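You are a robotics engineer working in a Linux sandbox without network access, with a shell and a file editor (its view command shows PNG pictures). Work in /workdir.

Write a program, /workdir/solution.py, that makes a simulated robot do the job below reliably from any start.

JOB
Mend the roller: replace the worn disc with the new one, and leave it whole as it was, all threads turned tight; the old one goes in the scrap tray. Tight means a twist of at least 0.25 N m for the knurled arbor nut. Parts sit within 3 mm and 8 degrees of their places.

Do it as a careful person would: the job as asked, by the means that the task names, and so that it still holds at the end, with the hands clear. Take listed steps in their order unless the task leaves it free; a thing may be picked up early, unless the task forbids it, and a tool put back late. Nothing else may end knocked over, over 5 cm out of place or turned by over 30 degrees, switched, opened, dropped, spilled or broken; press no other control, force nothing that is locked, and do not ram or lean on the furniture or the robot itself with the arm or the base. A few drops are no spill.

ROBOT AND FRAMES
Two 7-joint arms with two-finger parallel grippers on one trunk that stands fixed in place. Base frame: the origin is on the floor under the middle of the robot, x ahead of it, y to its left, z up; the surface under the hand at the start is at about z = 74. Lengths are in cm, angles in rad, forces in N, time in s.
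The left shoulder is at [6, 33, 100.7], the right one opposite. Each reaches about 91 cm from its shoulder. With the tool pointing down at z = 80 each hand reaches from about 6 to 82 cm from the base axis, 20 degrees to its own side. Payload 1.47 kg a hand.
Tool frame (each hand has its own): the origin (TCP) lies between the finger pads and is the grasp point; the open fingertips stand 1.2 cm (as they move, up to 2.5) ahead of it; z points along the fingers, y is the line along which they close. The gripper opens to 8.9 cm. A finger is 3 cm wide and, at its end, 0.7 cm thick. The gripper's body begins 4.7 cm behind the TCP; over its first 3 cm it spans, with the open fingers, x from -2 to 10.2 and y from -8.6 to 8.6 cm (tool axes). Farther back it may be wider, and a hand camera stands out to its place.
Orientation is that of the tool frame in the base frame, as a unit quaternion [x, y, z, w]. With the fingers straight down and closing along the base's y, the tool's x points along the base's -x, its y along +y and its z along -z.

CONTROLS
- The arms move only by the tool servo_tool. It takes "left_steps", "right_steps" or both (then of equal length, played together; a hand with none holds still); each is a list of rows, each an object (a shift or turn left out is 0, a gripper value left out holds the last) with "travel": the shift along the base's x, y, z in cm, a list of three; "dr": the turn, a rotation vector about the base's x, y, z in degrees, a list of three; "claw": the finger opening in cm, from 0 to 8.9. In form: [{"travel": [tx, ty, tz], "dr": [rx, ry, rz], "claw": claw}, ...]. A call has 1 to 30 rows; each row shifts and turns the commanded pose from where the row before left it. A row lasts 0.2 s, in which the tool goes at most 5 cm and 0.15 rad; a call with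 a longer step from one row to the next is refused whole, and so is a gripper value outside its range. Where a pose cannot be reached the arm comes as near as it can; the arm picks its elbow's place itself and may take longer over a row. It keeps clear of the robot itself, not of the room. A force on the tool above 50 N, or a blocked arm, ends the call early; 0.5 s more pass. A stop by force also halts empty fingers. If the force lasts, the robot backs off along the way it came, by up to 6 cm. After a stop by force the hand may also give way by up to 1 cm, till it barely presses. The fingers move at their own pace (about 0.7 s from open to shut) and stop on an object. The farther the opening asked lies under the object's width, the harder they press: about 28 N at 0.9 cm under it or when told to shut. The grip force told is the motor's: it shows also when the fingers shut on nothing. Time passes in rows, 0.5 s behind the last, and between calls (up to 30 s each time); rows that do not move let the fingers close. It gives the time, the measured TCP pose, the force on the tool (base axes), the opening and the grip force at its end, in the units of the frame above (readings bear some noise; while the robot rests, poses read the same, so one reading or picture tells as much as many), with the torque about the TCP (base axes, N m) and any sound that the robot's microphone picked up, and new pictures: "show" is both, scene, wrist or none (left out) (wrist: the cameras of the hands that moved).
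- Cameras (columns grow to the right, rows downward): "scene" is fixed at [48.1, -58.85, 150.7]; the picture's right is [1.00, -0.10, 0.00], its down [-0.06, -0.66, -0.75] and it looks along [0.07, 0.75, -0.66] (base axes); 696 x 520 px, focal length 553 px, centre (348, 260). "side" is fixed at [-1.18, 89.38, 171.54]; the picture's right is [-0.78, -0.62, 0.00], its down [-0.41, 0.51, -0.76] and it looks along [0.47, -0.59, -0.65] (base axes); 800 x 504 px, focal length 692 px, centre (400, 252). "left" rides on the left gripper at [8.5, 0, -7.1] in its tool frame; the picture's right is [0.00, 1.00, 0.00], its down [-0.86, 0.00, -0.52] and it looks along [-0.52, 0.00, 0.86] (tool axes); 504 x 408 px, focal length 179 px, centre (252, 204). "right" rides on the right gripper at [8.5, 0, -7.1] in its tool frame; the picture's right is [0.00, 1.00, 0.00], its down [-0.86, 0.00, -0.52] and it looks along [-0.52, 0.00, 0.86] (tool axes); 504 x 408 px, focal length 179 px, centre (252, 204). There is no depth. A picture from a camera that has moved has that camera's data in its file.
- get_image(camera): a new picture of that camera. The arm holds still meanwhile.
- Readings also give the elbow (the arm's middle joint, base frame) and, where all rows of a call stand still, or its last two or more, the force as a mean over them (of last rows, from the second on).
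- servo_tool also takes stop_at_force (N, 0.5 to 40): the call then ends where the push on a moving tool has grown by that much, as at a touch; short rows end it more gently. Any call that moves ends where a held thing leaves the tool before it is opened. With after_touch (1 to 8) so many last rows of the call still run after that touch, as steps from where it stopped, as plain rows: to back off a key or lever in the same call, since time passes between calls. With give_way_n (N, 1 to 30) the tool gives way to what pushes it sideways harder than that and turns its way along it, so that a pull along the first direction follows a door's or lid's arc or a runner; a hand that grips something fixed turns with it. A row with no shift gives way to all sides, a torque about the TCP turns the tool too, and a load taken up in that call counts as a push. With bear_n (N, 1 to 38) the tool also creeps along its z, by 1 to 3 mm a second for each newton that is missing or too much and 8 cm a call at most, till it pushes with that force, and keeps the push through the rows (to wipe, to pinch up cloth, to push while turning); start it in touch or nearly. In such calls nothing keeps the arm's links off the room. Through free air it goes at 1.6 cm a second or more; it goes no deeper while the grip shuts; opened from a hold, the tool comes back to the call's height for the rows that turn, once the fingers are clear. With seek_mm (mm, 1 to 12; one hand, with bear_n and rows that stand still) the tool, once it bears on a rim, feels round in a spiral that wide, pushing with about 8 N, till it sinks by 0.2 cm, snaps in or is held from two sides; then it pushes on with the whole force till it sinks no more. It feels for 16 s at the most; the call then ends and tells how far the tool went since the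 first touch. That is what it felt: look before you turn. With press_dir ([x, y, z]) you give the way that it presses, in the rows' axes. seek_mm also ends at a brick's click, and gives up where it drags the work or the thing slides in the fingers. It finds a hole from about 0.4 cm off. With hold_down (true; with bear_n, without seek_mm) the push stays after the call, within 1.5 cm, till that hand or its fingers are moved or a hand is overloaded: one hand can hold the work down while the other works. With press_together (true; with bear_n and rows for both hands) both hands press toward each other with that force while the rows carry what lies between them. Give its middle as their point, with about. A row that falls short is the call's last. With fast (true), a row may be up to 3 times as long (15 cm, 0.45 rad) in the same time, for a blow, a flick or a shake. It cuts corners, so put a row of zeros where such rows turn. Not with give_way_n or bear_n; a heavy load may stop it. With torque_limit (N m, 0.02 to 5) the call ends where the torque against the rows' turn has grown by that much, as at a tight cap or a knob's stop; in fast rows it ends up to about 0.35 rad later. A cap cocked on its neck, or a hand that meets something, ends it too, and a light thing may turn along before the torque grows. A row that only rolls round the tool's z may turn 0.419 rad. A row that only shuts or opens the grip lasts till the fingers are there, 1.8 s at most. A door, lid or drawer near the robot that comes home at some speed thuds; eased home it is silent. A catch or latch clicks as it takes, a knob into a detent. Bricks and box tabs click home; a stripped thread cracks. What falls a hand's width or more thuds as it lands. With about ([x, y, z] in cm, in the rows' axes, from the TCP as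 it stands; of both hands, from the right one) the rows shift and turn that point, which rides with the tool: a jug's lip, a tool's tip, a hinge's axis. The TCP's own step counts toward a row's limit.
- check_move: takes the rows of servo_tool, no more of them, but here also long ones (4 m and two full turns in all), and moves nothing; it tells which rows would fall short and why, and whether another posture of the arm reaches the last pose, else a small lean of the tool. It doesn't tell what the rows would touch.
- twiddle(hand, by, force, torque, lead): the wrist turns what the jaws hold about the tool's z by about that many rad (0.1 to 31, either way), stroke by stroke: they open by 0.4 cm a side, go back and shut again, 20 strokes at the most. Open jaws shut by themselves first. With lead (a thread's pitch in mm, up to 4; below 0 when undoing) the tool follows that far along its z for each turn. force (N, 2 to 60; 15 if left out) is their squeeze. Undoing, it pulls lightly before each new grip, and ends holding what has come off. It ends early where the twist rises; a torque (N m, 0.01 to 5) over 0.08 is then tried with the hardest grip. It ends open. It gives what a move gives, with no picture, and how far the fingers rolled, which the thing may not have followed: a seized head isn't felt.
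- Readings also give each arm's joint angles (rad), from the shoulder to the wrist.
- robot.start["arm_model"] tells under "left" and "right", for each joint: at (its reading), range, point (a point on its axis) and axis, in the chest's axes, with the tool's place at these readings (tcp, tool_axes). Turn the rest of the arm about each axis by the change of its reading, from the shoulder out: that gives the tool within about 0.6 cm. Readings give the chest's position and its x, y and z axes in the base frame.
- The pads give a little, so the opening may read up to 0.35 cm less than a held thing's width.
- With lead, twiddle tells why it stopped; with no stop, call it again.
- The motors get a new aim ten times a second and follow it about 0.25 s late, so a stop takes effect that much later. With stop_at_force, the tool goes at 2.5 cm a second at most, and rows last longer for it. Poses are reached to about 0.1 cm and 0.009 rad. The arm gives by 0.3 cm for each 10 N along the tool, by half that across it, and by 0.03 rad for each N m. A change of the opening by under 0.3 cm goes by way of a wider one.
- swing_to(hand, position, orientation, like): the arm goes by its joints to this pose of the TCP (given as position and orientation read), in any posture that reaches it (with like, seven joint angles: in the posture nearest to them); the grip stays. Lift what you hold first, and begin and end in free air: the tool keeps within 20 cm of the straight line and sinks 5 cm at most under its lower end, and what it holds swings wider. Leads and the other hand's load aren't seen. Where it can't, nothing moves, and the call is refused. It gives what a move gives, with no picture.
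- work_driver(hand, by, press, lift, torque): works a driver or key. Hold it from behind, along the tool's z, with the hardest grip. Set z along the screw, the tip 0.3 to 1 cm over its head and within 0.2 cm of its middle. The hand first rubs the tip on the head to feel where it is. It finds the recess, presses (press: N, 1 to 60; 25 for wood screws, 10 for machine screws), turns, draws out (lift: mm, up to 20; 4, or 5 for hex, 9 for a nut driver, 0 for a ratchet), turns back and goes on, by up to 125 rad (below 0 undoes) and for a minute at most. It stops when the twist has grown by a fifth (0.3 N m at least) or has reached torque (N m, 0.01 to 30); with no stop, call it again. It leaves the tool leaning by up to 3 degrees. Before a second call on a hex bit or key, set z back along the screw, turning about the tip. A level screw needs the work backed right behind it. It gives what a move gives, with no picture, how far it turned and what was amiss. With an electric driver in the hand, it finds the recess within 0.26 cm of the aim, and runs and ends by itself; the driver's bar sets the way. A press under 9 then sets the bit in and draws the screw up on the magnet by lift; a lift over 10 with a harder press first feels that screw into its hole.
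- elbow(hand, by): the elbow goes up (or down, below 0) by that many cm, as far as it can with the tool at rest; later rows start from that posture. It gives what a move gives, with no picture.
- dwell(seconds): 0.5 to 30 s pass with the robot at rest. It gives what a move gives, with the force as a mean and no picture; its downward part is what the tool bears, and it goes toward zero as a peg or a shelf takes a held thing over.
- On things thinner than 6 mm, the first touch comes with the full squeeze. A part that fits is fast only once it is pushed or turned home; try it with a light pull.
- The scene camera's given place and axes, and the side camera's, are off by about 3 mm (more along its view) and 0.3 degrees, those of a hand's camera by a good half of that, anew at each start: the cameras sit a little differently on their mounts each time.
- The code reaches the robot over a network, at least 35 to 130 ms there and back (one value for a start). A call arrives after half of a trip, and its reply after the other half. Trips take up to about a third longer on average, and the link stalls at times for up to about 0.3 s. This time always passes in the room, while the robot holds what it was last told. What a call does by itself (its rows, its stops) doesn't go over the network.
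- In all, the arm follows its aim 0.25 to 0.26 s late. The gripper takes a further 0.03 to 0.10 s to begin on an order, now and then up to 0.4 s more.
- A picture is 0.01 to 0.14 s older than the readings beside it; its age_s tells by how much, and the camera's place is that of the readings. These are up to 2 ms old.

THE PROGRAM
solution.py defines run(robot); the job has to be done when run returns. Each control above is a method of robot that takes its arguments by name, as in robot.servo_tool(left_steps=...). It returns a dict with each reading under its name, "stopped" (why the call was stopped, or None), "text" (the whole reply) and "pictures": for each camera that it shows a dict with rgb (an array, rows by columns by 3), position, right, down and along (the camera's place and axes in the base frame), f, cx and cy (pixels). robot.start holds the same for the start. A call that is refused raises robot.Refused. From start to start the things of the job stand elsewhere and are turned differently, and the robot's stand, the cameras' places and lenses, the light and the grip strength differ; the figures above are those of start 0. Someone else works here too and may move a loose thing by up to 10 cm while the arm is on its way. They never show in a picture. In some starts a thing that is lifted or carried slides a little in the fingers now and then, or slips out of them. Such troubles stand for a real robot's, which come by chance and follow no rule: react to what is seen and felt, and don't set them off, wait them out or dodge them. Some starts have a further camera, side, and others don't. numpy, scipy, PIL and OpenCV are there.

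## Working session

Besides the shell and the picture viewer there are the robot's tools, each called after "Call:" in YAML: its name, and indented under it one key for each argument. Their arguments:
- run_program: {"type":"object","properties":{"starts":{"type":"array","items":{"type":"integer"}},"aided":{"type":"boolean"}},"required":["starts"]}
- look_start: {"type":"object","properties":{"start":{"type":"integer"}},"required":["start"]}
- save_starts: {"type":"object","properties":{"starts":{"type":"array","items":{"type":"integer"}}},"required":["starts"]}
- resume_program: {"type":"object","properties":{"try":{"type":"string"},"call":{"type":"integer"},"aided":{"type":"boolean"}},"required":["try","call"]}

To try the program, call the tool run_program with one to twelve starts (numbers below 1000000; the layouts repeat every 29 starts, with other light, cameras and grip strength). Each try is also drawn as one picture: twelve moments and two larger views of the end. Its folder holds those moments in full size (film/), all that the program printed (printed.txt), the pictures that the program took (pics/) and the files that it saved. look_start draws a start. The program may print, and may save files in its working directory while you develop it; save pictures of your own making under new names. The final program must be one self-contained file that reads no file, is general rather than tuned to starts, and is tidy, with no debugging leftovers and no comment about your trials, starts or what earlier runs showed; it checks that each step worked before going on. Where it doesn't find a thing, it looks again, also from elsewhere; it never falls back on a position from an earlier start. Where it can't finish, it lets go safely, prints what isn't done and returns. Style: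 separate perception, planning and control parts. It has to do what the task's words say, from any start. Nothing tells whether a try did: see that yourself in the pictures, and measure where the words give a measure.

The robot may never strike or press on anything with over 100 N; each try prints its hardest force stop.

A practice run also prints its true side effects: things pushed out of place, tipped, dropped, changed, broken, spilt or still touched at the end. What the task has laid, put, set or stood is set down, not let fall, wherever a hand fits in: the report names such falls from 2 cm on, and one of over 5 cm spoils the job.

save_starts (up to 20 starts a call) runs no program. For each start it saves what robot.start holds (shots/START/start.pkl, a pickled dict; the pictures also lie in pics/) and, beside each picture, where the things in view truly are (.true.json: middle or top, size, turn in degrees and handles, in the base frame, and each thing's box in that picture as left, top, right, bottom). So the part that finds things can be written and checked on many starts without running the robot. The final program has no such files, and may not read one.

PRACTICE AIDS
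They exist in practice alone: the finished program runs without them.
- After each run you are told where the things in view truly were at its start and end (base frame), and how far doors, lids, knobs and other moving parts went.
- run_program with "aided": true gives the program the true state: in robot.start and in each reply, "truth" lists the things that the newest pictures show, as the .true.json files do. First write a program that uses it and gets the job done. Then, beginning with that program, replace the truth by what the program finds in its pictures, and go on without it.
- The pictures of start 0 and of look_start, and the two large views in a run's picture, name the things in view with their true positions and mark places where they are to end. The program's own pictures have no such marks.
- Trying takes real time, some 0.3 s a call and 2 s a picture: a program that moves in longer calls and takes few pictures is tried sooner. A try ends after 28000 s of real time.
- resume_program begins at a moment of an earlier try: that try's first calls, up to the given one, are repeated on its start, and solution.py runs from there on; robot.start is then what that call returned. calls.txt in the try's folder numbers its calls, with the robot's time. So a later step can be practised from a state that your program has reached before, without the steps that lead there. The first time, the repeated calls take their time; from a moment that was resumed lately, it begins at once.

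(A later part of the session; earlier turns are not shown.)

View /workdir/runs/014_start6/film.png

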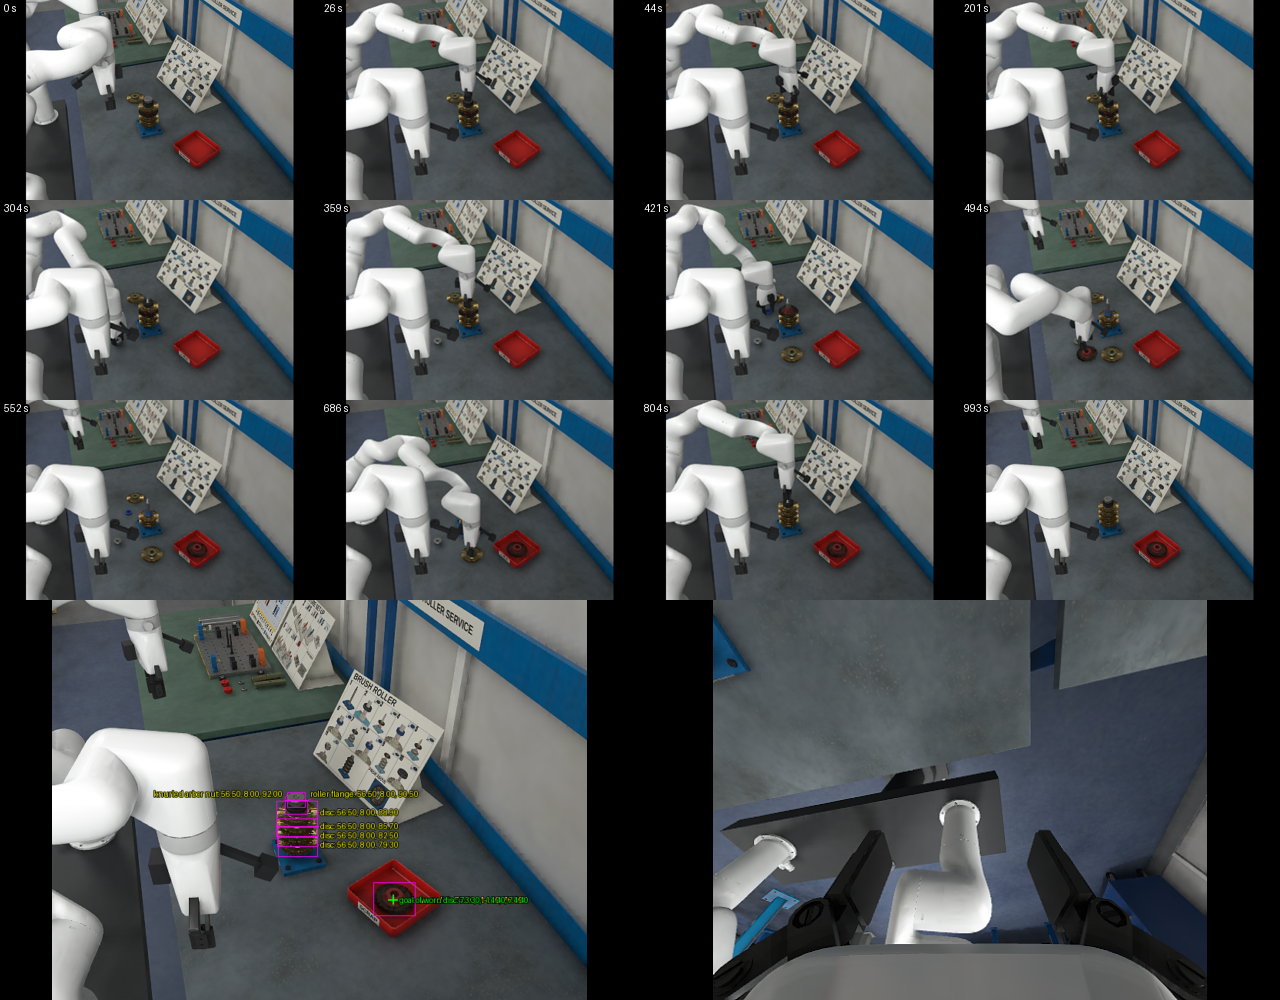

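Call:
run_program:
  starts: [2,4,5,7,8,9,10,11,12,13,14,15]
  aided: true

```text
start 2: the program ran to its end; ended at 926 s after 302 calls; force stops 0; side effects: none; picture: runs/015_start2/film.png
truly, at the start (base frame, cm): disc middle [61.5, 13.0, 79.3], turned -90.0 degrees; disc middle [61.5, 13.0, 82.5], turned -90.0 degrees; disc middle [62.3, 31.9, 75.1], turned -65.0 degrees; disc middle [61.5, 13.0, 88.9], turned -90.0 degrees; roller flange middle [61.5, 13.0, 90.5], turned -90.0 degrees; knurled arbor nut middle [61.5, 13.0, 92.0], turned -90.0 degrees; worn disc middle [61.5, 13.0, 85.7], turned -90.0 degrees; scrap top [61.5, -5.3, 74.4], turned -85.0 degrees; scrap tray middle [61.5, -5.3, 75.7], turned -85.0 degrees
truly, at the end (base frame, cm): disc middle [61.5, 13.0, 79.3], turned -90.0 degrees; disc middle [61.5, 13.0, 82.5], turned -90.0 degrees; disc middle [61.5, 13.0, 85.7], turned -90.0 degrees; disc middle [61.5, 13.0, 88.9], turned -90.0 degrees; roller flange middle [61.5, 13.0, 90.5], turned -90.0 degrees; knurled arbor nut middle [61.5, 13.0, 92.0], turned 17.0 degrees; worn disc middle [61.6, -5.6, 75.5], turned -104.0 degrees; scrap top [61.5, -5.3, 74.4], turned -85.0 degrees
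The roller is mended and tight, and the worn disc is in the tray.

start 4: the program ran to its end; ended at 914 s after 299 calls; force stops 0; side effects: none; picture: runs/015_start4/film.png
truly, at the start (base frame, cm): disc middle [51.5, 23.0, 79.3], turned -90.0 degrees; disc middle [51.5, 23.0, 82.5], turned -90.0 degrees; disc middle [47.4, 41.9, 75.1], turned 147.0 degrees; disc middle [51.5, 23.0, 88.9], turned -90.0 degrees; roller flange middle [51.5, 23.0, 90.5], turned -90.0 degrees; knurled arbor nut middle [51.5, 23.0, 92.0], turned -90.0 degrees; worn disc middle [51.5, 23.0, 85.7], turned -90.0 degrees; scrap top [46.0, 0.2, 74.4], turned -116.0 degrees; scrap tray middle [46.0, 0.2, 75.7], turned -116.0 degrees
truly, at the end (base frame, cm): disc middle [51.5, 23.0, 79.3], turned -90.0 degrees; disc middle [51.5, 23.0, 82.5], turned -90.0 degrees; disc middle [51.5, 23.0, 85.7], turned 150.0 degrees; disc middle [51.5, 23.0, 88.9], turned -151.0 degrees; roller flange middle [51.5, 23.0, 90.5], turned -91.0 degrees; knurled arbor nut middle [51.5, 23.0, 91.9], turned 139.0 degrees; worn disc middle [46.0, -0.1, 75.5], turned -118.0 degrees; scrap top [46.0, 0.2, 74.4], turned -116.0 degrees
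The roller is mended and tight, and the worn disc is in the tray.

start 5: the program ran to its end; ended at 933 s after 305 calls; force stops 0; side effects: none; picture: runs/015_start5/film.png
truly, at the start (base frame, cm): disc middle [61.5, 13.0, 79.3], turned -90.0 degrees; disc middle [61.5, 13.0, 82.5], turned -90.0 degrees; disc middle [41.8, 27.0, 75.1], turned -106.0 degrees; disc middle [61.5, 13.0, 88.9], turned -90.0 degrees; roller flange middle [61.5, 13.0, 90.5], turned -90.0 degrees; knurled arbor nut middle [61.5, 13.0, 92.0], turned -90.0 degrees; worn disc middle [61.5, 13.0, 85.7], turned -90.0 degrees; scrap top [62.5, -12.0, 74.4], turned -62.0 degrees
truly, at the end (base frame, cm): disc middle [61.5, 13.0, 79.3], turned -90.0 degrees; disc middle [61.5, 13.0, 82.5], turned -90.0 degrees; disc middle [61.5, 13.0, 85.7], turned -90.0 degrees; disc middle [61.5, 13.0, 88.9], turned -90.0 degrees; roller flange middle [61.5, 13.0, 90.5], turned -90.0 degrees; knurled arbor nut middle [61.5, 13.0, 92.0], turned 23.0 degrees; worn disc middle [61.7, -11.4, 75.5], turned -108.0 degrees; scrap top [62.5, -12.0, 74.4], turned -62.0 degrees
The roller is mended and tight, and the worn disc is in the tray.

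start 7: the program ran to its end; ended at 956 s after 336 calls; force stops 0; side effects: none; picture: runs/015_start7/film.png
truly, at the start (base frame, cm): disc middle [56.5, 8.0, 79.3], turned -90.0 degrees; disc middle [56.5, 8.0, 82.5], turned -90.0 degrees; disc middle [58.4, 25.6, 75.1], turned 153.0 degrees; disc middle [56.5, 8.0, 88.9], turned -90.0 degrees; roller flange middle [56.5, 8.0, 90.5], turned -90.0 degrees; knurled arbor nut middle [56.5, 8.0, 92.0], turned -90.0 degrees; worn disc middle [56.5, 8.0, 85.7], turned -90.0 degrees; scrap top [73.3, -10.0, 74.4], turned -98.0 degrees
truly, at the end (base frame, cm): disc middle [56.5, 8.0, 79.3], turned -90.0 degrees; disc middle [56.5, 8.0, 82.5], turned -90.0 degrees; spacer middle [56.5, 8.0, 84.1], turned -90.0 degrees; disc middle [56.5, 8.0, 85.7], turned 150.0 degrees; spacer middle [56.5, 8.0, 87.3], turned -151.0 degrees; disc middle [56.5, 8.0, 88.9], turned -90.0 degrees; roller flange middle [56.5, 8.0, 90.5], turned -90.0 degrees; knurled arbor nut middle [56.5, 8.0, 92.0], turned -96.0 degrees; worn disc middle [73.4, -10.1, 75.5], turned 177.0 degrees; scrap top [73.3, -10.0, 74.4], turned -98.0 degrees
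The roller is mended and tight, and the worn disc is in the tray.

start 8: the program ran to its end; ended at 1129 s after 498 calls; force stops 0; side effects: none; picture: runs/015_start8/film.png
truly, at the start (base frame, cm): disc middle [51.5, -17.0, 79.3], turned -90.0 degrees; disc middle [51.5, -17.0, 82.5], turned -90.0 degrees; disc middle [35.8, -15.2, 75.1], turned 11.0 degrees; disc middle [51.5, -17.0, 88.9], turned -90.0 degrees; roller flange middle [51.5, -17.0, 90.5], turned -90.0 degrees; knurled arbor nut middle [51.5, -17.0, 92.0], turned -90.0 degrees; worn disc middle [51.5, -17.0, 85.7], turned -90.0 degrees; scrap top [66.4, -38.0, 74.4], turned -100.0 degrees
truly, at the end (base frame, cm): disc middle [51.5, -17.0, 79.3], turned -90.0 degrees; disc middle [51.5, -17.0, 82.5], turned -90.0 degrees; disc middle [51.5, -17.0, 85.7], turned -90.0 degrees; disc middle [51.5, -17.0, 88.9], turned -90.0 degrees; roller flange middle [51.5, -17.0, 90.5], turned 150.0 degrees; knurled arbor nut middle [51.5, -17.0, 92.0], turned 130.0 degrees; worn disc middle [66.6, -38.0, 75.5], turned -116.0 degrees; scrap top [66.4, -38.0, 74.4], turned -100.0 degrees
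Trying again: the flange slipped out of the fingers.
Trying again: the nut slipped out of the fingers.
Trying again: the nut is not felt on the arbor.
Trying again: the nut is not where it was.
Trying again: the nut is not where it was.
Trying again: the nut is not where it was.
Trying again: the nut is not where it was.
Trying again: the nut is not where it was.
Trying again: the nut is not where it was.
Stopped: the step 'put on' failed again and again. Not done: the roller is not whole and tight.

start 9: the program ran to its end; ended at 896 s after 306 calls; force stops 0; side effects: none; picture: runs/015_start9/film.png
truly, at the start (base frame, cm): disc middle [51.5, -17.0, 79.3], turned -90.0 degrees; disc middle [51.5, -17.0, 82.5], turned -90.0 degrees; disc middle [42.3, -0.7, 75.1], turned -116.0 degrees; disc middle [51.5, -17.0, 88.9], turned -90.0 degrees; roller flange middle [51.5, -17.0, 90.5], turned -90.0 degrees; knurled arbor nut middle [51.5, -17.0, 92.0], turned -90.0 degrees; worn disc middle [51.5, -17.0, 85.7], turned -90.0 degrees; scrap top [42.1, -38.7, 74.4], turned -89.0 degrees; scrap tray middle [42.1, -38.7, 75.7], turned -89.0 degrees
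truly, at the end (base frame, cm): disc middle [51.5, -17.0, 79.3], turned -90.0 degrees; disc middle [51.5, -17.0, 82.5], turned -90.0 degrees; disc middle [51.5, -17.0, 85.7], turned -150.0 degrees; disc middle [51.5, -17.0, 88.9], turned -90.0 degrees; roller flange middle [51.5, -17.0, 90.5], turned -151.0 degrees; knurled arbor nut middle [51.5, -17.0, 92.0], turned -112.0 degrees; worn disc middle [42.5, -39.1, 75.5], turned -119.0 degrees; scrap top [42.1, -38.7, 74.4], turned -89.0 degrees; scrap tray middle [42.1, -38.7, 75.7], turned -89.0 degrees
The roller is mended and tight, and the worn disc is in the tray.

start 10: the program ran to its end; ended at 891 s after 292 calls; force stops 0; side effects: none; picture: runs/015_start10/film.png
truly, at the start (base frame, cm): disc middle [56.5, 28.0, 79.3], turned -90.0 degrees; disc middle [56.5, 28.0, 82.5], turned -90.0 degrees; disc middle [40.6, 40.8, 75.1], turned 101.0 degrees; disc middle [56.5, 28.0, 88.9], turned -90.0 degrees; roller flange middle [56.5, 28.0, 90.5], turned -90.0 degrees; knurled arbor nut middle [56.5, 28.0, 92.0], turned -90.0 degrees; worn disc middle [56.5, 28.0, 85.7], turned -90.0 degrees; scrap top [55.2, 1.3, 74.4], turned -62.0 degrees; scrap tray middle [55.2, 1.3, 75.7], turned -62.0 degrees
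truly, at the end (base frame, cm): disc middle [56.5, 28.0, 79.3], turned -90.0 degrees; disc middle [56.5, 28.0, 82.5], turned -90.0 degrees; disc middle [56.5, 28.0, 85.7], turned 91.0 degrees; disc middle [56.5, 28.0, 88.9], turned -90.0 degrees; roller flange middle [56.5, 28.1, 90.5], turned -90.0 degrees; knurled arbor nut middle [56.5, 28.0, 92.0], turned 52.0 degrees; worn disc middle [55.5, 0.9, 75.5], turned -117.0 degrees; scrap top [55.2, 1.3, 74.4], turned -62.0 degrees
Trying again: the spacer slipped out of the fingers.
The roller is mended and tight, and the worn disc is in the tray.

start 11: the program ran to its end; ended at 900 s after 354 calls; force stops 0; side effects: none; picture: runs/015_start11/film.png
truly, at the start (base frame, cm): disc middle [51.5, 13.0, 79.3], turned -90.0 degrees; disc middle [51.5, 13.0, 82.5], turned -90.0 degrees; disc middle [56.4, 36.0, 75.1], turned 40.0 degrees; disc middle [51.5, 13.0, 88.9], turned -90.0 degrees; roller flange middle [51.5, 13.0, 90.5], turned -90.0 degrees; knurled arbor nut middle [51.5, 13.0, 92.0], turned -90.0 degrees; worn disc middle [51.5, 13.0, 85.7], turned -90.0 degrees; scrap top [62.1, -7.4, 74.4], turned -88.0 degrees
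truly, at the end (base frame, cm): disc middle [51.5, 13.0, 79.3], turned -90.0 degrees; disc middle [51.5, 13.0, 82.5], turned -90.0 degrees; disc middle [51.5, 13.0, 85.7], turned 30.0 degrees; spacer middle [51.5, 13.0, 87.3], turned -150.0 degrees; disc middle [38.5, 0.0, 75.1], turned -148.0 degrees; roller flange middle [33.6, 8.4, 74.5], turned -121.0 degrees; knurled arbor nut middle [40.3, 27.7, 75.0], turned 123.0 degrees; worn disc middle [62.1, -7.6, 75.5], turned -102.0 degrees
Trying again: the disc slipped out of the fingers.
Trying again: the spacer slipped out of the fingers.
Trying again: the spacer does not sit well in the fingers.
Trying again: the left hand met something on its way down.
Trying again: the left hand met something on its way down.
Trying again: the disc is not where it was.
Trying again: the left hand met something on its way down.
Trying again: the disc is not where it was.
Trying again: the disc is not where it was.
Trying again: the left hand met something on its way down.
Trying again: the left hand met something on its way down.
Stopped: the step 'put on' failed again and again. Not done: the roller is not whole and tight.

start 12: the program ran to its end; ended at 1018 s after 359 calls; force stops 0; side effects: none; picture: runs/015_start12/film.png
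truly, at the start (base frame, cm): disc middle [66.5, 8.0, 79.3], turned -90.0 degrees; disc middle [66.5, 8.0, 82.5], turned -90.0 degrees; disc middle [68.4, 26.9, 75.1], turned -57.0 degrees; disc middle [66.5, 8.0, 88.9], turned -90.0 degrees; roller flange middle [66.5, 8.0, 90.5], turned -90.0 degrees; knurled arbor nut middle [66.5, 8.0, 92.0], turned -90.0 degrees; worn disc middle [66.5, 8.0, 85.7], turned -90.0 degrees; scrap top [74.8, -18.2, 74.4], turned -112.0 degrees
truly, at the end (base frame, cm): disc middle [66.5, 8.0, 79.3], turned -90.0 degrees; disc middle [66.5, 8.0, 82.5], turned -90.0 degrees; disc middle [66.5, 8.1, 85.7], turned -90.0 degrees; disc middle [66.5, 8.0, 88.9], turned -90.0 degrees; roller flange middle [66.5, 8.0, 90.5], turned -90.0 degrees; knurled arbor nut middle [66.5, 8.0, 92.0], turned -158.0 degrees; worn disc middle [75.0, -17.9, 75.5], turned -112.0 degrees; scrap top [74.8, -18.2, 74.4], turned -112.0 degrees
Trying again: the spacer slipped out of the fingers.
The roller is mended and tight, and the worn disc is in the tray.

start 13: the program ran to its end; ended at 340 s after 89 calls; force stops 7, the hardest at 57 N; side effects: none; picture: runs/015_start13/film.png
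truly, at the start (base frame, cm): disc middle [56.5, 8.0, 79.3], turned -90.0 degrees; disc middle [56.5, 8.0, 82.5], turned -90.0 degrees; disc middle [60.1, 36.6, 75.1], turned 124.0 degrees; disc middle [56.5, 8.0, 88.9], turned -90.0 degrees; roller flange middle [56.5, 8.0, 90.5], turned -90.0 degrees; knurled arbor nut middle [56.5, 8.0, 92.0], turned -90.0 degrees; worn disc middle [56.5, 8.0, 85.7], turned -90.0 degrees; scrap top [52.9, -12.6, 74.4], turned -113.0 degrees; scrap tray middle [52.9, -12.6, 75.7], turned -113.0 degrees
truly, at the end (base frame, cm): disc middle [56.5, 8.0, 79.3], turned -90.0 degrees; disc middle [56.5, 8.0, 82.5], turned -90.0 degrees; disc middle [60.1, 36.6, 75.1], turned 124.0 degrees; disc middle [56.5, 8.0, 88.9], turned -90.0 degrees; roller flange middle [38.0, 9.0, 74.5], turned -137.0 degrees; knurled arbor nut middle [54.2, 25.0, 75.0], turned 70.0 degrees; worn disc middle [56.5, 8.0, 85.7], turned -90.0 degrees; scrap top [52.9, -12.6, 74.4], turned -113.0 degrees; scrap tray middle [52.9, -12.6, 75.7], turned -113.0 degrees; leaflet middle [82.4, 35.3, 87.3], turned -100.0 degrees
Trying again: the nut slipped out of the fingers.
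Trying again: the disc slipped out of the fingers.
Trying again: the left hand did not get to where it was sent.
Trying again: the left hand did not get to where it was sent.
Trying again: the left hand did not get to where it was sent.
Trying again: the left hand did not get to where it was sent.
Trying again: the left hand did not get to where it was sent.
Trying again: the left hand did not get to where it was sent.
Trying again: the left hand did not get to where it was sent.
Stopped: the step 'set aside' failed again and again. Not done: the worn disc is not in the tray; the new disc is not fitted; the roller is not whole and tight.
Trying again: the left hand did not get to where it was sent.
Trying again: the left hand did not get to where it was sent.
Trying again: the left hand did not get to where it was sent.
Trying again: the left hand did not get to where it was sent.
Trying again: the left hand did not get to where it was sent.
Trying again: the left hand did not get to where it was sent.
Trying again: the left hand did not get to where it was sent.
Trying again: the left hand did not get to where it was sent.
The hands could not be cleared: the step 'rest' failed again and again.

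start 14: the program ran to its end; ended at 918 s after 309 calls; force stops 0; side effects: none; picture: runs/015_start14/film.png
truly, at the start (base frame, cm): disc middle [51.5, -27.0, 79.3], turned -90.0 degrees; disc middle [51.5, -27.0, 82.5], turned -90.0 degrees; disc middle [51.2, -1.8, 75.1], turned -178.0 degrees; disc middle [51.5, -27.0, 88.9], turned -90.0 degrees; roller flange middle [51.5, -27.0, 90.5], turned -90.0 degrees; knurled arbor nut middle [51.5, -27.0, 92.0], turned -90.0 degrees; worn disc middle [51.5, -27.0, 85.7], turned -90.0 degrees; scrap top [47.6, -47.6, 74.4], turned -110.0 degrees; scrap tray middle [47.6, -47.6, 75.7], turned -110.0 degrees
truly, at the end (base frame, cm): disc middle [51.5, -27.0, 79.3], turned -90.0 degrees; disc middle [51.5, -27.0, 82.5], turned -90.0 degrees; disc middle [51.5, -27.0, 85.7], turned 150.0 degrees; disc middle [51.5, -27.0, 88.9], turned -90.0 degrees; roller flange middle [51.5, -27.0, 90.5], turned -90.0 degrees; knurled arbor nut middle [51.5, -27.0, 92.0], turned -76.0 degrees; worn disc middle [48.1, -48.1, 75.5], turned -118.0 degrees; scrap top [47.6, -47.6, 74.4], turned -110.0 degrees; scrap tray middle [47.6, -47.6, 75.7], turned -110.0 degrees
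The roller is mended and tight, and the worn disc is in the tray.

start 15: the program ran to its end; ended at 949 s after 324 calls; force stops 0; side effects: none; picture: runs/015_start15/film.png
truly, at the start (base frame, cm): disc middle [51.5, -7.0, 79.3], turned -90.0 degrees; disc middle [51.5, -7.0, 82.5], turned -90.0 degrees; disc middle [35.1, 2.6, 75.1], turned 0.0 degrees; disc middle [51.5, -7.0, 88.9], turned -90.0 degrees; roller flange middle [51.5, -7.0, 90.5], turned -90.0 degrees; knurled arbor nut middle [51.5, -7.0, 92.0], turned -90.0 degrees; worn disc middle [51.5, -7.0, 85.7], turned -90.0 degrees; scrap top [48.5, -32.2, 74.4], turned -113.0 degrees; scrap tray middle [48.5, -32.2, 75.7], turned -113.0 degrees
truly, at the end (base frame, cm): disc middle [51.5, -7.0, 79.3], turned -90.0 degrees; disc middle [51.5, -7.0, 82.5], turned -90.0 degrees; disc middle [51.5, -7.0, 85.7], turned -30.0 degrees; spacer middle [51.5, -7.0, 87.3], turned -91.0 degrees; disc middle [51.5, -7.0, 88.9], turned -31.0 degrees; roller flange middle [51.5, -7.0, 90.5], turned -91.0 degrees; knurled arbor nut middle [51.5, -7.0, 92.0], turned 143.0 degrees; worn disc middle [48.6, -32.5, 75.5], turned -120.0 degrees; scrap top [48.5, -32.2, 74.4], turned -113.0 degrees; scrap tray middle [48.5, -32.2, 75.7], turned -113.0 degrees
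The roller is mended and tight, and the worn disc is in the tray.
```

```bash
cd /workdir; for s in 2 8 11 13; do tail -1 runs/015_start$s/log.txt; done; L=runs/015_start13/log.txt; n=$(grep -n "PRINT" $L | head -1 | cut -d: -f1); sed -n "$((n-12)),$((n+75))p" $L | grep -v " image \| dwell " | cut -c1-250
```

```text
real s 1101
real s 1322
real s 1038
real s 424
#42 t259 l twiddle -15.1 g- -> p[56.43, 8.03, 95.35] h133.6 lean[0.5, -0.1] F[-0.1, 0.3, -1.5] gap4.00 q7 2.8 STOP it has come off its thread and is still held fingers rolled: -9.076 | strokes: 4
#43 t260 l 1r [0.0, 0.0, 0.0] claw 0.0 g- -> p[56.45, 8.0, 95.44] h133.6 lean[0.5, -0.1] F[-0.2, 0.2, -1.4] gap4.00 q7 2.8  
#44 t261 l 4r [0.0, 0.0, 0.93] g8.0 -> p[56.44, 8.02, 96.37] h133.6 lean[0.5, -0.1] F[0.2, 0.1, -1.6] gap4.00 q7 2.8  
     find nut r0.6 () {'coloured': False} -> [56.56, 7.92, 95.35] turn -27.5 tilt [-0.3, 0.2] sup 0.50  TRUE [56.4, 8.0, 95.5] yaw 12 tilt 0
     find nut r1.5 () {'height_sd': 0.4, 'tilt_sd': 0.1, 'coloured': False} -> [56.64, 7.83, 95.14] turn -28.6 tilt [-1.8, 3.4] sup 0.56  TRUE [56.4, 8.0, 95.5] yaw 12 tilt 0
     held [-0.15, 0.02, 0.99] -> ([-0.27, 0.01, 1.2], '[56.64, 7.83, 95.14] turn -28.6 tilt [-1.8, 3.4]')
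     arbor [56.478, 7.993, 92.964] [[56.478, 7.993]] [] eye [8.471, -0.035, -7.134]
>> put_down left [45.0, 22.5] 73.96
#47 t264 l 2r [0.0, 0.0, 2.62] g- -> p[56.48, 8.05, 98.99] h133.6 lean[0.4, -0.0] F[0.3, 0.3, -1.7] gap4.00 q7 2.8  
#48 t269 l 22r [-11.31, 14.55, -0.03] g- -> p[45.12, 22.54, 99.07] h21.1 lean[3.4, -0.3] F[0.3, 0.0, -0.4] gap2.91 q7 0.7  heard: thud
PRINT Trying again: the nut slipped out of the fingers.
>> search nut
#49 t272 l 10r [-0.18, -0.11, -0.11] claw 8.9 g- -> p[45.01, 22.44, 98.89] h70.8 lean[-0.2, 0.3] F[0.5, -1.0, 0.9] gap8.91 q7 1.5  
     find nut r35.0 () {} -> [54.02, 25.09, 75.97] turn -0.0 tilt [0.0, -0.0] sup 0.75  TRUE [54.2, 25.0, 76.0] yaw -20 tilt 180
>> take_off flange
#52 t278 l 19r [11.5, -14.48, 0.12] claw 6.8 g- -> p[56.51, 7.95, 99.04] h-26.5 lean[-0.1, -0.1] F[0.3, -0.2, -0.4] gap6.74 q7 -0.0  
#53 t282 l 14r [-0.03, 0.04, -6.62] g5.0 -> p[56.47, 7.98, 92.41] h-26.5 lean[-0.1, -0.1] F[0.0, 0.3, -0.1] gap6.74 q7 -0.0  
#54 t283 l 1r [0.0, 0.0, 0.0] claw 0.0 g- -> p[56.48, 8.0, 92.43] h-26.5 lean[-0.1, 0.0] F[-0.4, -0.5, 0.1] gap5.40 q7 -0.0  
#55 t285 l 7r [0.0, 0.0, 2.0] g8.0 -> p[56.49, 7.96, 94.56] h-26.5 lean[-0.1, 0.0] F[0.5, 1.2, -1.5] gap5.40 q7 -0.0  
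#56 t287 l 5r [0.0, 0.0, 1.27] g8.0 -> p[56.49, 7.93, 95.77] h-26.5 lean[-0.1, 0.0] F[0.6, 0.1, -1.4] gap5.40 q7 -0.0  
     find flange r0.6 () {'coloured': False} -> [56.47, 7.93, 94.25] turn -0.6 tilt [0.0, -0.1] sup 0.68  TRUE [56.5, 7.9, 94.3] yaw 0 tilt 0
     find flange r1.5 () {'height_sd': 0.4, 'tilt_sd': 0.1, 'coloured': False} -> [56.43, 7.95, 94.2] turn -0.8 tilt [0.4, -0.5] sup 0.68  TRUE [56.5, 7.9, 94.3] yaw 0 tilt 0
     held [-0.01, 0.01, 1.49] -> ([-0.01, 0.01, 1.49], '[56.47, 7.93, 94.25] turn -0.6 tilt [0.0, -0.1]')
     arbor [56.47, 7.997, 92.964] [[56.478, 7.993], [56.461, 8.002]] [-0.6] eye [8.471, -0.035, -7.134]
>> put_down left [38.0, 9.0] 73.96
#59 t289 l 2r [0.0, 0.0, 3.22] g- -> p[56.46, 7.93, 98.98] h-26.5 lean[-0.1, 0.0] F[0.5, 0.5, -1.2] gap5.40 q7 -0.0  
#60 t292 l 10r [-18.45, 1.06, -0.02] g- -> p[38.02, 9.06, 98.84] h-72.6 lean[-0.3, 0.1] F[-0.7, 0.0, -1.5] gap5.40 q7 -0.6  
#61 t299 l 30r [-0.01, -0.07, -14.88] g5.0 -> p[37.99, 9.05, 83.92] h-72.9 lean[0.0, -0.0] F[-0.4, -0.2, -2.0] gap5.40 q7 -0.6  
#62 t300 l 2r [-0.0, -0.0, -0.99] g5.0 -> p[38.01, 8.99, 82.96] h-72.9 lean[0.0, -0.0] F[-0.6, 0.1, -1.2] gap5.40 q7 -0.6  
#63 t303 l 12r [0.0, -0.0, -5.91] g4.0 -> p[38.1, 9.06, 77.04] h-72.8 lean[0.2, 0.0] F[0.1, 0.0, -1.1] gap5.40 q7 -0.6  
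#64 t305 l 16r [-0.09, -0.07, -1.59] g4.0 -> p[38.0, 9.05, 76.46] h-72.9 lean[0.1, 0.1] F[-0.6, 0.7, -1.0] gap5.40 q7 -0.6 STOP stopped in row 9 (left hand): the force on the tool changed by as much as w 
#65 t306 l 1r [0.0, 0.0, 0.0] claw 6.8 g- -> p[38.0, 9.05, 76.46] h-72.9 lean[0.1, 0.1] F[0.3, 0.5, -0.1] gap6.82 q7 -0.6  
#66 t307 l 3r [0.0, 0.0, 1.5] g10.0 -> p[37.95, 9.05, 77.94] h-72.9 lean[0.1, -0.1] F[0.0, 0.3, 0.6] gap6.84 q7 -0.6  
#67 t309 l 8r [0.0, 0.0, 21.02] g- -> p[37.91, 9.02, 98.98] h-72.9 lean[0.1, -0.1] F[0.1, 0.6, 0.3] gap6.84 q7 -0.6  
#68 t312 l 9r [18.56, -1.02, -0.02] claw 5.4 g- -> p[56.63, 8.08, 99.02] h-26.5 lean[-0.4, 0.1] F[-0.6, 0.3, 0.0] gap5.41 q7 -0.0  
#69 t314 l 10r [-0.16, -0.08, -4.56] g5.0 -> p[56.31, 7.96, 94.37] h-26.2 lean[-0.0, -0.1] F[0.6, -0.6, 0.1] gap5.41 q7 0.0  
>> take_off disc
#72 t317 l 6r [0.16, 0.04, -2.8] g5.0 -> p[56.44, 7.97, 91.6] h-26.2 lean[-0.0, -0.1] F[-0.8, 0.4, 0.8] gap5.41 q7 0.0  
#73 t318 l 1r [0.0, 0.0, 0.0] claw 0.0 g- -> p[56.49, 8.01, 91.63] h-26.2 lean[0.3, 0.2] F[-0.7, 1.2, 0.6] gap4.04 q7 0.0  
#74 t320 l 7r [0.0, 0.0, 2.0] g8.0 -> p[56.5, 7.96, 93.24] h-26.4 lean[0.6, 0.1] F[-3.2, 2.1, 3.5] gap1.50 q7 0.0 STOP stopped in row 6 (left hand): the force on the tool changed by as much as w 
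PRINT Trying again: the disc slipped out of the fingers.
>> search disc
#75 t322 l 2r [0.0, 0.0, 5.72] g- -> p[56.46, 7.98, 93.54] h-26.3 lean[-0.2, 0.9] F[5.4, -1.6, -4.2] gap1.19 q7 0.0 STOP stopped in row 2 (left hand): the force on the tool passed its limit at 53  stops so far: 1, the hardest at 53 N
PRINT Trying again: the left hand did not get to where it was sent.
>> search disc
#76 t323 l 2r [0.0, 0.0, 5.42] g- -> p[56.47, 8.0, 93.59] h-26.2 lean[-0.9, 1.2] F[4.8, -2.1, -6.2] gap1.19 q7 0.0 STOP stopped in row 2 (left hand): the force on the tool passed its limit at 54  stops so far: 2, the hardest at 54 N
PRINT Trying again: the left hand did not get to where it was sent.
>> search disc
#77 t324 l 2r [0.0, 0.0, 5.37] g- -> p[56.37, 8.02, 93.85] h-26.4 lean[-2.1, 1.7] F[5.0, -1.2, -4.2] gap1.19 q7 0.0 STOP stopped in row 2 (left hand): the force on the tool passed its limit at 57  stops so far: 3, the hardest at 57 N
PRINT Trying again: the left hand did not get to where it was sent.
>> search disc
#78 t325 l 2r [0.0, 0.0, 5.11] g- -> p[56.37, 8.02, 93.88] h-26.4 lean[-2.6, 2.0] F[4.4, -1.9, -5.0] gap1.19 q7 0.0 STOP stopped in row 2 (left hand): the force on the tool passed its limit at 52  stops so far: 4, the hardest at 57 N
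PRINT Trying again: the left hand did not get to where it was sent.
>> search disc
#79 t326 l 2r [0.0, 0.0, 5.08] g- -> p[56.34, 8.03, 93.93] h-26.5 lean[-3.2, 2.4] F[6.3, -1.4, -5.5] gap1.19 q7 0.0 STOP stopped in row 2 (left hand): the force on the tool passed its limit at 52  stops so far: 5, the hardest at 57 N
PRINT Trying again: the left hand did not get to where it was sent.
>> search disc
#80 t327 l 2r [0.0, 0.0, 5.03] g- -> p[56.32, 8.05, 94.13] h-26.4 lean[-5.2, 3.6] F[5.9, -3.5, -5.0] gap1.19 q7 0.0 STOP stopped in row 2 (left hand): the force on the tool passed its limit at 56  stops so far: 6, the hardest at 57 N
PRINT Trying again: the left hand did not get to where it was sent.
>> search disc
#81 t328 l 2r [0.0, 0.0, 4.83] g- -> p[56.3, 8.04, 94.18] h-26.5 lean[-5.9, 4.0] F[4.5, -1.7, -4.7] gap1.19 q7 0.0 STOP stopped in row 2 (left hand): the force on the tool passed its limit at 51  stops so far: 7, the hardest at 57 N
PRINT Trying again: the left hand did not get to where it was sent.
PRINT Stopped: the step 'set aside' failed again and again. Not done: the worn disc is not in the tray; the new disc is not fitted; the roller is not whole and tight.
>> leave
#82 t329 l 2r [0.0, 0.0, 4.78] g- -> p[56.36, 8.05, 94.26] h-26.5 lean[-8.2, 4.9] F[5.5, -2.4, -5.8] gap1.19 q7 0.0 STOP stopped in row 2 (left hand): the arm was blocked (hand on something outsid stops so far: 8, the hardest at 57 N
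PRINT Trying again: the left hand did not get to where it was sent.
#83 t331 l 2r [0.0, 0.0, 4.7] g- -> p[56.42, 8.03, 94.34] h-26.6 lean[-10.4, 5.9] F[6.5, -2.9, -6.2] gap1.19 q7 0.0 STOP stopped in row 2 (left hand): the arm was blocked (hand on something outsid stops so far: 9, the hardest at 57 N
PRINT Trying again: the left hand did not get to where it was sent.
#84 t332 l 2r [0.0, 0.0, 4.62] g- -> p[56.48, 7.98, 94.35] h-26.5 lean[-12.7, 6.9] F[5.5, -2.0, -6.2] gap1.19 q7 0.0 STOP stopped in row 2 (left hand): the arm was blocked (hand on something outsid stops so far: 10, the hardest at 57 N
PRINT Trying again: the left hand did not get to where it was sent.
#85 t334 l 2r [0.0, 0.0, 4.61] g- -> p[56.56, 7.93, 94.39] h-26.5 lean[-15.0, 8.0] F[3.6, -2.1, -5.9] gap1.19 q7 0.0 STOP stopped in row 2 (left hand): the arm was blocked (hand on something outsid stops so far: 11, the hardest at 57 N
PRINT Trying again: the left hand did not get to where it was sent.
#86 t335 l 2r [0.0, 0.0, 4.57] g- -> p[56.64, 7.92, 94.42] h-26.5 lean[-17.2, 8.9] F[3.4, -1.9, -6.9] gap1.19 q7 0.0 STOP stopped in row 2 (left hand): the arm was blocked (hand on something outsid stops so far: 12, the hardest at 57 N
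PRINT Trying again: the left hand did not get to where it was sent.
#87 t337 l 2r [0.0, 0.0, 4.54] g- -> p[56.75, 7.85, 94.41] h-26.5 lean[-19.7, 10.2] F[2.2, 0.5, -5.2] gap1.19 q7 0.0 STOP stopped in row 2 (left hand): the arm was blocked (hand on something outsid stops so far: 13, the hardest at 57 N
PRINT Trying again: the left hand did not get to where it was sent.
#88 t338 l 2r [0.0, 0.0, 4.55] g- -> p[56.84, 7.81, 94.42] h-26.5 lean[-22.0, 11.2] F[1.9, -0.1, -5.5] gap1.19 q7 0.0 STOP stopped in row 2 (left hand): the arm was blocked (hand on something outsid stops so far: 14, the hardest at 57 N
PRINT Trying again: the left hand did not get to where it was sent.
#89 t340 l 2r [0.0, 0.0, 4.54] g- -> p[56.93, 7.78, 94.39] h-26.5 lean[-24.5, 12.5] F[0.0, 2.9, -4.5] gap1.19 q7 -0.0 STOP stopped in row 2 (left hand): the arm was blocked (hand on something outsid stops so far: 15, the hardest at 57 N
PRINT Trying again: the left hand did not get to where it was sent.
```

View /workdir/runs/015_start13/film.png

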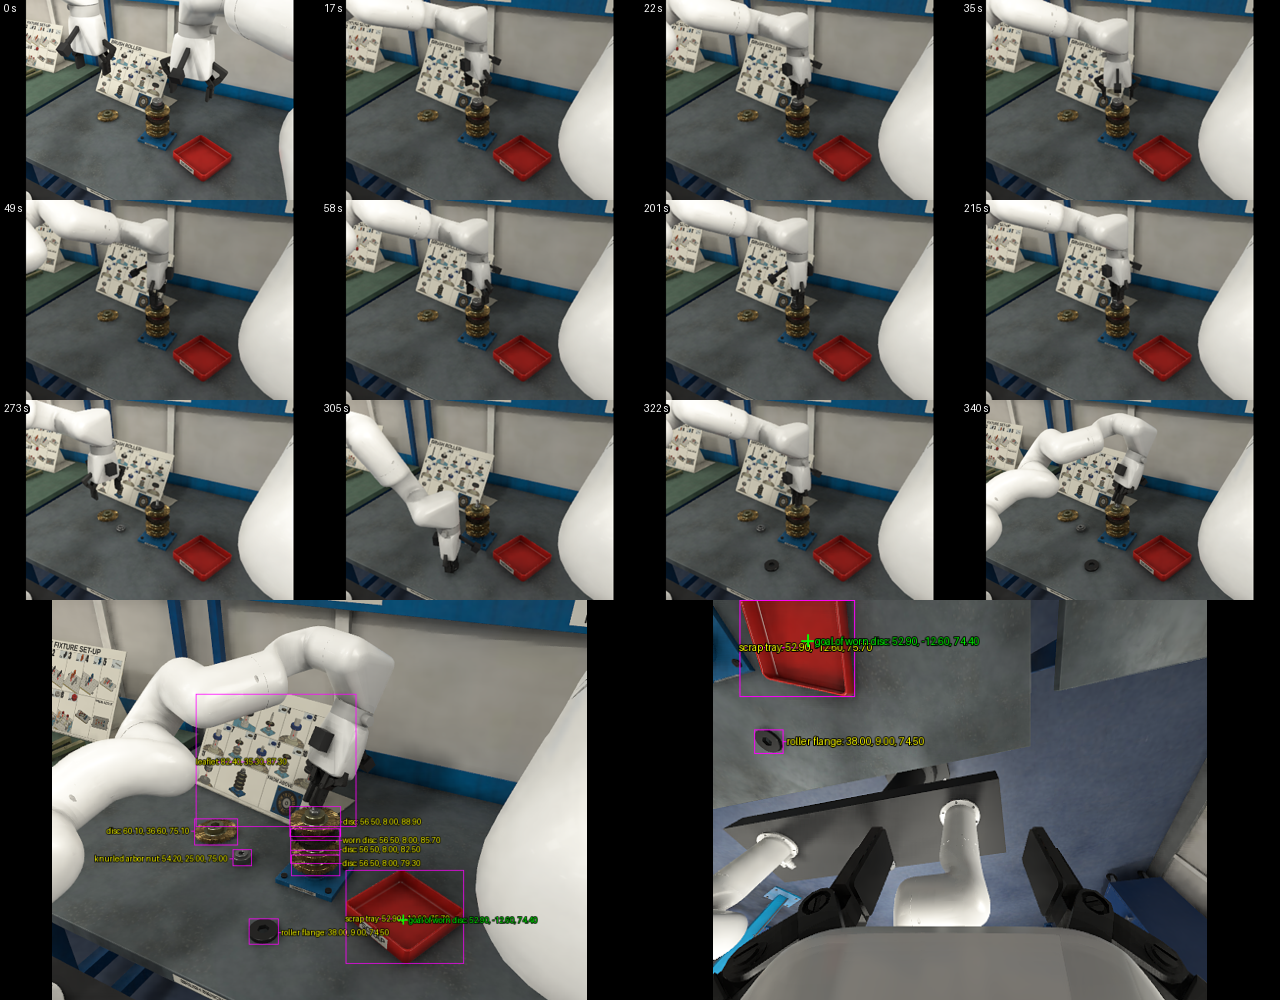

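```bash
cd /workdir; L=runs/015_start8/log.txt; grep -n "PRINT" $L | head -4; for k in 1 2; do n=$(grep -n "PRINT" $L | sed -n ${k}p | cut -d: -f1); echo ....; sed -n "$((n-3)),$((n+(k==1?14:75)))p" $L | grep -v " image \| dwell " | cut -c1-190; done
```

```text
347:PRINT Trying again: the flange slipped out of the fingers.
420:PRINT Trying again: the nut slipped out of the fingers.
476:PRINT Trying again: the nut is not felt on the arbor.
500:PRINT Trying again: the nut is not where it was.
....
     find flange r1.0 () {'coloured': False} -> [43.05, -33.52, 74.94] turn 26.8 tilt [0.0, 0.0] sup 0.86  TRUE [43.1, -33.5, 75.0] yaw 27 tilt 0
>> thread_on flange
#250 t655 r 12r [0.0, 0.0, 22.46] g- -> p[43.14, -33.48, 88.93] h-12.9 lean[0.7, 0.3] F[0.0, -0.2, 0.9] gap0.00 q7 0.2 STOP stopped in row 8 (right hand): the held thing left the tool; the c
PRINT Trying again: the flange slipped out of the fingers.
>> put_on flange
>> search flange
#251 t656 r 4r [0.0, 0.0, 10.02] g- -> p[42.86, -33.61, 98.55] h-12.9 lean[0.3, 0.2] F[-1.2, -0.2, -0.3] gap0.00 q7 0.2  
#252 t657 r 2r [0.0, 0.0, 0.4] g- -> p[42.95, -33.62, 98.99] h-12.9 lean[0.3, 0.2] F[0.5, 0.3, -1.1] gap0.00 q7 0.2  
#253 t661 r 19r [0.19, 0.15, -0.04] claw 8.9 g- -> p[43.18, -33.35, 98.99] h85.1 lean[0.1, -0.2] F[-1.0, -0.6, -0.1] gap8.90 q7 -1.4  
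     find flange r35.0 () {} -> [43.15, -33.46, 74.96] turn 19.1 tilt [0.0, -0.0] sup 0.61  TRUE [43.1, -33.4, 75.0] yaw 25 tilt 0
>> pick right flange
#256 t666 r 9r [-0.02, -0.11, -0.04] claw 7.4 g- -> p[43.15, -33.44, 98.95] h131.2 lean[-0.2, 0.2] F[-0.1, 0.7, 0.0] gap7.37 q7 -2.2  
#257 t672 r 30r [-0.0, -0.02, -15.0] g5.0 -> p[43.07, -33.45, 83.99] h131.1 lean[-0.1, -0.3] F[0.0, 0.4, 1.4] gap7.37 q7 -2.2  
#258 t673 r 2r [-0.0, -0.0, -1.0] g5.0 -> p[43.11, -33.47, 82.97] h131.1 lean[-0.1, -0.3] F[0.3, -0.7, -0.8] gap7.37 q7 -2.3  
....
     find nut r1.0 () {'coloured': False} -> [45.45, 0.58, 75.98] turn -0.4 tilt [0.2, -0.1] sup 0.75  TRUE [45.5, 0.6, 76.0] yaw -8 tilt 0
>> thread_on nut
#302 t740 r 12r [0.0, 0.0, 22.16] g- -> p[45.47, 0.58, 97.01] h40.2 lean[0.4, -0.2] F[0.5, 0.3, 1.5] gap0.00 q7 0.0 STOP stopped in row 12 (right hand): the held thing left the tool; the com
PRINT Trying again: the nut slipped out of the fingers.
>> put_on nut
>> search nut
#303 t741 r 2r [0.0, 0.0, 1.94] g- -> p[45.51, 0.61, 98.71] h40.2 lean[0.3, -0.2] F[0.4, 1.1, 0.3] gap0.00 q7 0.0  
#304 t745 r 17r [-0.09, -0.11, 0.24] claw 8.9 g- -> p[45.36, 0.58, 98.95] h126.3 lean[0.1, -0.1] F[-0.9, 0.1, -0.7] gap8.88 q7 -1.5  
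     find nut r35.0 () {} -> [42.64, 7.96, 75.95] turn 1.1 tilt [0.0, -0.0] sup 0.67  TRUE [42.7, 8.0, 76.0] yaw 17 tilt 180
>> pick right nut
#307 t748 r 3r [-2.72, 7.39, 0.0] claw 6.0 g- -> p[42.5, 7.99, 99.0] h120.3 lean[0.0, 0.0] F[0.3, -0.6, -0.2] gap6.00 q7 -1.2  
#308 t754 r 30r [0.13, -0.02, -14.59] g5.0 -> p[42.61, 7.91, 84.26] h119.7 lean[0.0, 0.0] F[0.8, 0.5, -0.5] gap6.00 q7 -1.1  
#309 t755 r 3r [0.01, -0.0, -1.46] g5.0 -> p[42.57, 7.87, 82.87] h119.7 lean[0.0, 0.0] F[-0.3, -0.7, -0.4] gap6.00 q7 -1.1  
     find nut r2.5 () {} -> [42.71, 7.99, 75.94] turn -0.4 tilt [-0.0, 0.0] sup 0.63  TRUE [42.7, 8.0, 76.0] yaw 17 tilt 180
#312 t759 r 8r [0.13, 0.13, -3.5] g5.0 -> p[42.7, 8.07, 79.25] h120.3 lean[0.0, 0.0] F[0.6, -0.8, -0.4] gap6.00 q7 -1.1  
     find nut r2.5 () {} -> [42.74, 7.97, 75.93] turn 0.4 tilt [0.0, -0.0] sup 0.52  TRUE [42.7, 8.0, 76.0] yaw 17 tilt 180
#315 t762 r 5r [0.04, -0.1, -2.49] g5.0 -> p[42.77, 7.98, 76.75] h120.3 lean[0.0, 0.0] F[-0.5, 0.5, -0.2] gap6.00 q7 -1.1  
     find nut r2.5 () {} -> [42.74, 7.96, 75.94] turn 0.3 tilt [0.0, -0.0] sup 0.43  TRUE [42.7, 8.0, 76.0] yaw 17 tilt 180
#318 t764 r 1r [0.0, 0.0, 0.0] claw 0.0 g- -> p[42.78, 7.98, 76.76] h119.9 lean[-0.1, 0.1] F[0.0, 0.0, 0.6] gap3.81 q7 -1.1  
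     find nut r1.0 () {'coloured': False} -> [42.77, 7.97, 75.93] turn -0.3 tilt [0.0, -0.0] sup 0.42  TRUE [42.7, 8.0, 76.0] yaw 17 tilt 180
>> thread_on nut
#321 t768 r 12r [0.0, 0.0, 22.19] g- -> p[42.81, 7.99, 98.9] h119.9 lean[-0.3, -0.1] F[-0.5, -0.1, -1.9] gap3.81 q7 -1.2  
#322 t773 r 19r [8.64, -25.03, 0.05] g- -> p[51.42, -17.21, 98.9] h19.6 lean[0.1, 0.1] F[1.1, -1.2, -1.1] gap3.81 q7 -0.0  
#323 t774 r 2r [0.03, 0.17, -0.62] g5.0 -> p[51.46, -16.93, 98.3] h19.1 lean[0.1, 0.0] F[-0.2, 0.9, -2.0] gap3.81 q7 0.0  
     find nut r1.5 () {'height_sd': 0.4, 'tilt_sd': 0.1, 'coloured': False} -> [51.43, -16.96, 97.51] turn 18.2 tilt [-0.6, -0.3] sup 0.47  TRUE [51.5, -16.9, 97.6] yaw -24 tilt 180
     held [-0.01, -0.01, 0.83] -> ([-0.02, -0.0, 0.83], '[51.44, -16.94, 97.52] turn 15.4 tilt [-0.1, -0.1]')
#326 t777 r 6r [-0.0, -0.1, -1.57] g4.0 -> p[51.41, -17.08, 96.75] h19.7 lean[-0.0, 0.1] F[-0.1, 0.4, -1.5] gap3.81 q7 -0.0  
#327 t779 r 8r [0.05, 0.04, -0.77] g4.0 -> p[51.51, -16.98, 95.96] h19.2 lean[0.0, 0.0] F[-0.3, -0.2, -1.6] gap3.81 q7 0.0  
#328 t782 r 13r [0.0, 0.0, -0.98] g8.0 -> p[51.51, -16.96, 95.48] h19.2 lean[-0.1, -0.0] F[-1.2, -0.7, -0.5] gap3.81 q7 0.0 STOP stopped in row 11 (right hand): the force on the tool changed
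#329 t784 r 7r [0.0, 0.0, -0.5] g8.0 -> p[51.53, -16.96, 95.5] h19.2 lean[0.0, 0.0] F[-0.6, -1.1, -0.8] gap3.81 q7 0.0 STOP stopped in row 7 (right hand): the force on the tool changed by as
#330 t786 r 7r [0.0, 0.0, -0.52] g8.0 -> p[51.49, -16.99, 95.43] h19.2 lean[-0.1, -0.0] F[0.1, -0.5, -1.3] gap3.81 q7 0.0 STOP stopped in row 7 (right hand): the force on the tool changed by
#331 t788 r 3r [0.0, 0.0, 0.85] g8.0 -> p[51.58, -16.94, 96.27] h19.2 lean[0.1, 0.0] F[0.2, -0.3, -2.0] gap3.81 q7 0.0  
     find nut r1.5 () {'height_sd': 0.4, 'tilt_sd': 0.1, 'coloured': False} -> [51.48, -16.98, 95.38] turn 13.6 tilt [-1.4, -0.3] sup 0.44  TRUE [51.6, -16.9, 95.5] yaw -24 tilt 180
     held [-0.02, -0.0, 0.83] -> ([-0.03, -0.0, 0.83], '[51.53, -16.96, 95.43] turn 21.4 tilt [-0.0, 0.1]')
#334 t790 r 2r [-0.09, -0.08, 0.52] g4.0 -> p[51.41, -17.09, 96.83] h19.1 lean[-0.0, 0.1] F[0.0, -0.5, -1.0] gap3.81 q7 0.0  
#335 t792 r 9r [0.06, 0.06, -0.85] g4.0 -> p[51.49, -16.91, 96.03] h19.7 lean[0.1, 0.0] F[-0.9, 0.1, -0.6] gap3.81 q7 0.0  
#336 t796 r 14r [0.0, 0.0, -1.05] g8.0 -> p[51.46, -16.96, 95.38] h19.7 lean[0.0, 0.0] F[-0.3, -0.4, -1.8] gap3.81 q7 0.0 STOP stopped in row 14 (right hand): the force on the tool changed b
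#337 t797 r 5r [0.0, 0.0, -0.4] g8.0 -> p[51.49, -17.01, 95.08] h19.7 lean[0.1, 0.0] F[-0.8, -0.7, -1.4] gap3.81 q7 0.0  
#338 t800 r 8r [0.0, 0.0, -0.8] g6.0 -> p[51.47, -16.98, 94.31] h19.6 lean[-0.1, -0.0] F[-2.6, -2.1, 0.4] gap3.81 q7 0.0  
#339 t800 r 1r [0.0, 0.0, 0.0] claw 5.4 g- -> p[51.57, -16.92, 94.3] h19.6 lean[-0.1, -0.0] F[1.2, -0.4, -0.4] gap5.38 q7 0.0  
>> feel_top 93.95 0.55
#340 t802 r 6r [0.0, 0.0, 2.98] g10.0 -> p[51.52, -17.0, 97.27] h19.6 lean[0.0, 0.0] F[-0.4, 0.1, -0.1] gap5.38 q7 0.0  
#341 t803 r 1r [0.0, 0.0, 0.0] claw 2.8 g- -> p[51.51, -17.0, 97.26] h19.6 lean[-0.1, -0.0] F[0.3, 0.1, -0.1] gap2.76 q7 0.0  
#342 t807 r 14r [-0.07, -0.04, -1.33] g4.0 -> p[51.47, -16.9, 95.98] h19.6 lean[-0.1, -0.0] F[0.2, -0.7, 0.4] gap2.76 q7 0.0  
     top None
PRINT Trying again: the nut is not felt on the arbor.
>> put_on nut
>> search nut
#343 t808 r 2r [0.0, 0.0, 2.97] g- -> p[51.44, -17.01, 99.01] h19.1 lean[0.1, 0.0] F[0.2, 0.1, -1.1] gap2.76 q7 0.0  
>> feel_top 92.95 0.55
#344 t809 r 6r [-0.0, -0.03, -2.93] g4.0 -> p[51.38, -16.95, 96.09] h19.6 lean[0.0, 0.0] F[-0.4, 0.1, -0.2] gap2.76 q7 0.0  
#345 t812 r 12r [0.06, -0.09, -1.16] g4.0 -> p[51.42, -17.03, 94.97] h19.6 lean[0.1, -0.1] F[-0.1, 0.4, 1.3] gap2.76 q7 0.0  
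     top None
#346 t814 r 2r [0.0, 0.0, 3.98] g- -> p[51.4, -17.04, 98.72] h19.6 lean[0.0, 0.0] F[-0.5, 0.2, -0.6] gap2.76 q7 0.0  
#347 t817 r 17r [0.04, 0.05, 0.23] claw 8.9 g- -> p[51.37, -17.07, 99.04] h104.8 lean[0.1, 0.1] F[-0.4, -0.3, 0.2] gap8.85 q7 -1.5  
     find nut r35.0 () {} -> [54.72, -27.3, 75.95] turn 0.3 tilt [0.0, -0.0] sup 0.43  TRUE [51.5, -17.0, 93.0] yaw -20 tilt 180
>> pick right nut
#350 t826 r 30r [3.31, -10.12, -0.08] claw 6.0 g- -> p[54.72, -27.25, 99.06] h-63.1 lean[-0.1, 0.1] F[0.2, -0.2, -0.2] gap5.96 q7 1.2  
#351 t827 r 2r [0.04, -0.11, -0.0] g- -> p[54.79, -27.34, 99.06] h-64.8 lean[-0.1, 0.1] F[-0.5, 0.6, -0.4] gap5.96 q7 1.2  
#352 t833 r 30r [-0.06, 0.04, -14.64] g5.0 -> p[54.71, -27.34, 84.34] h-65.3 lean[-0.1, 0.1] F[-0.3, -1.0, 0.9] gap5.96 q7 1.2  
#353 t835 r 3r [-0.01, 0.0, -1.46] g5.0 -> p[54.73, -27.21, 82.9] h-65.3 lean[-0.1, 0.1] F[-0.8, 0.0, 0.5] gap5.96 q7 1.3  
```

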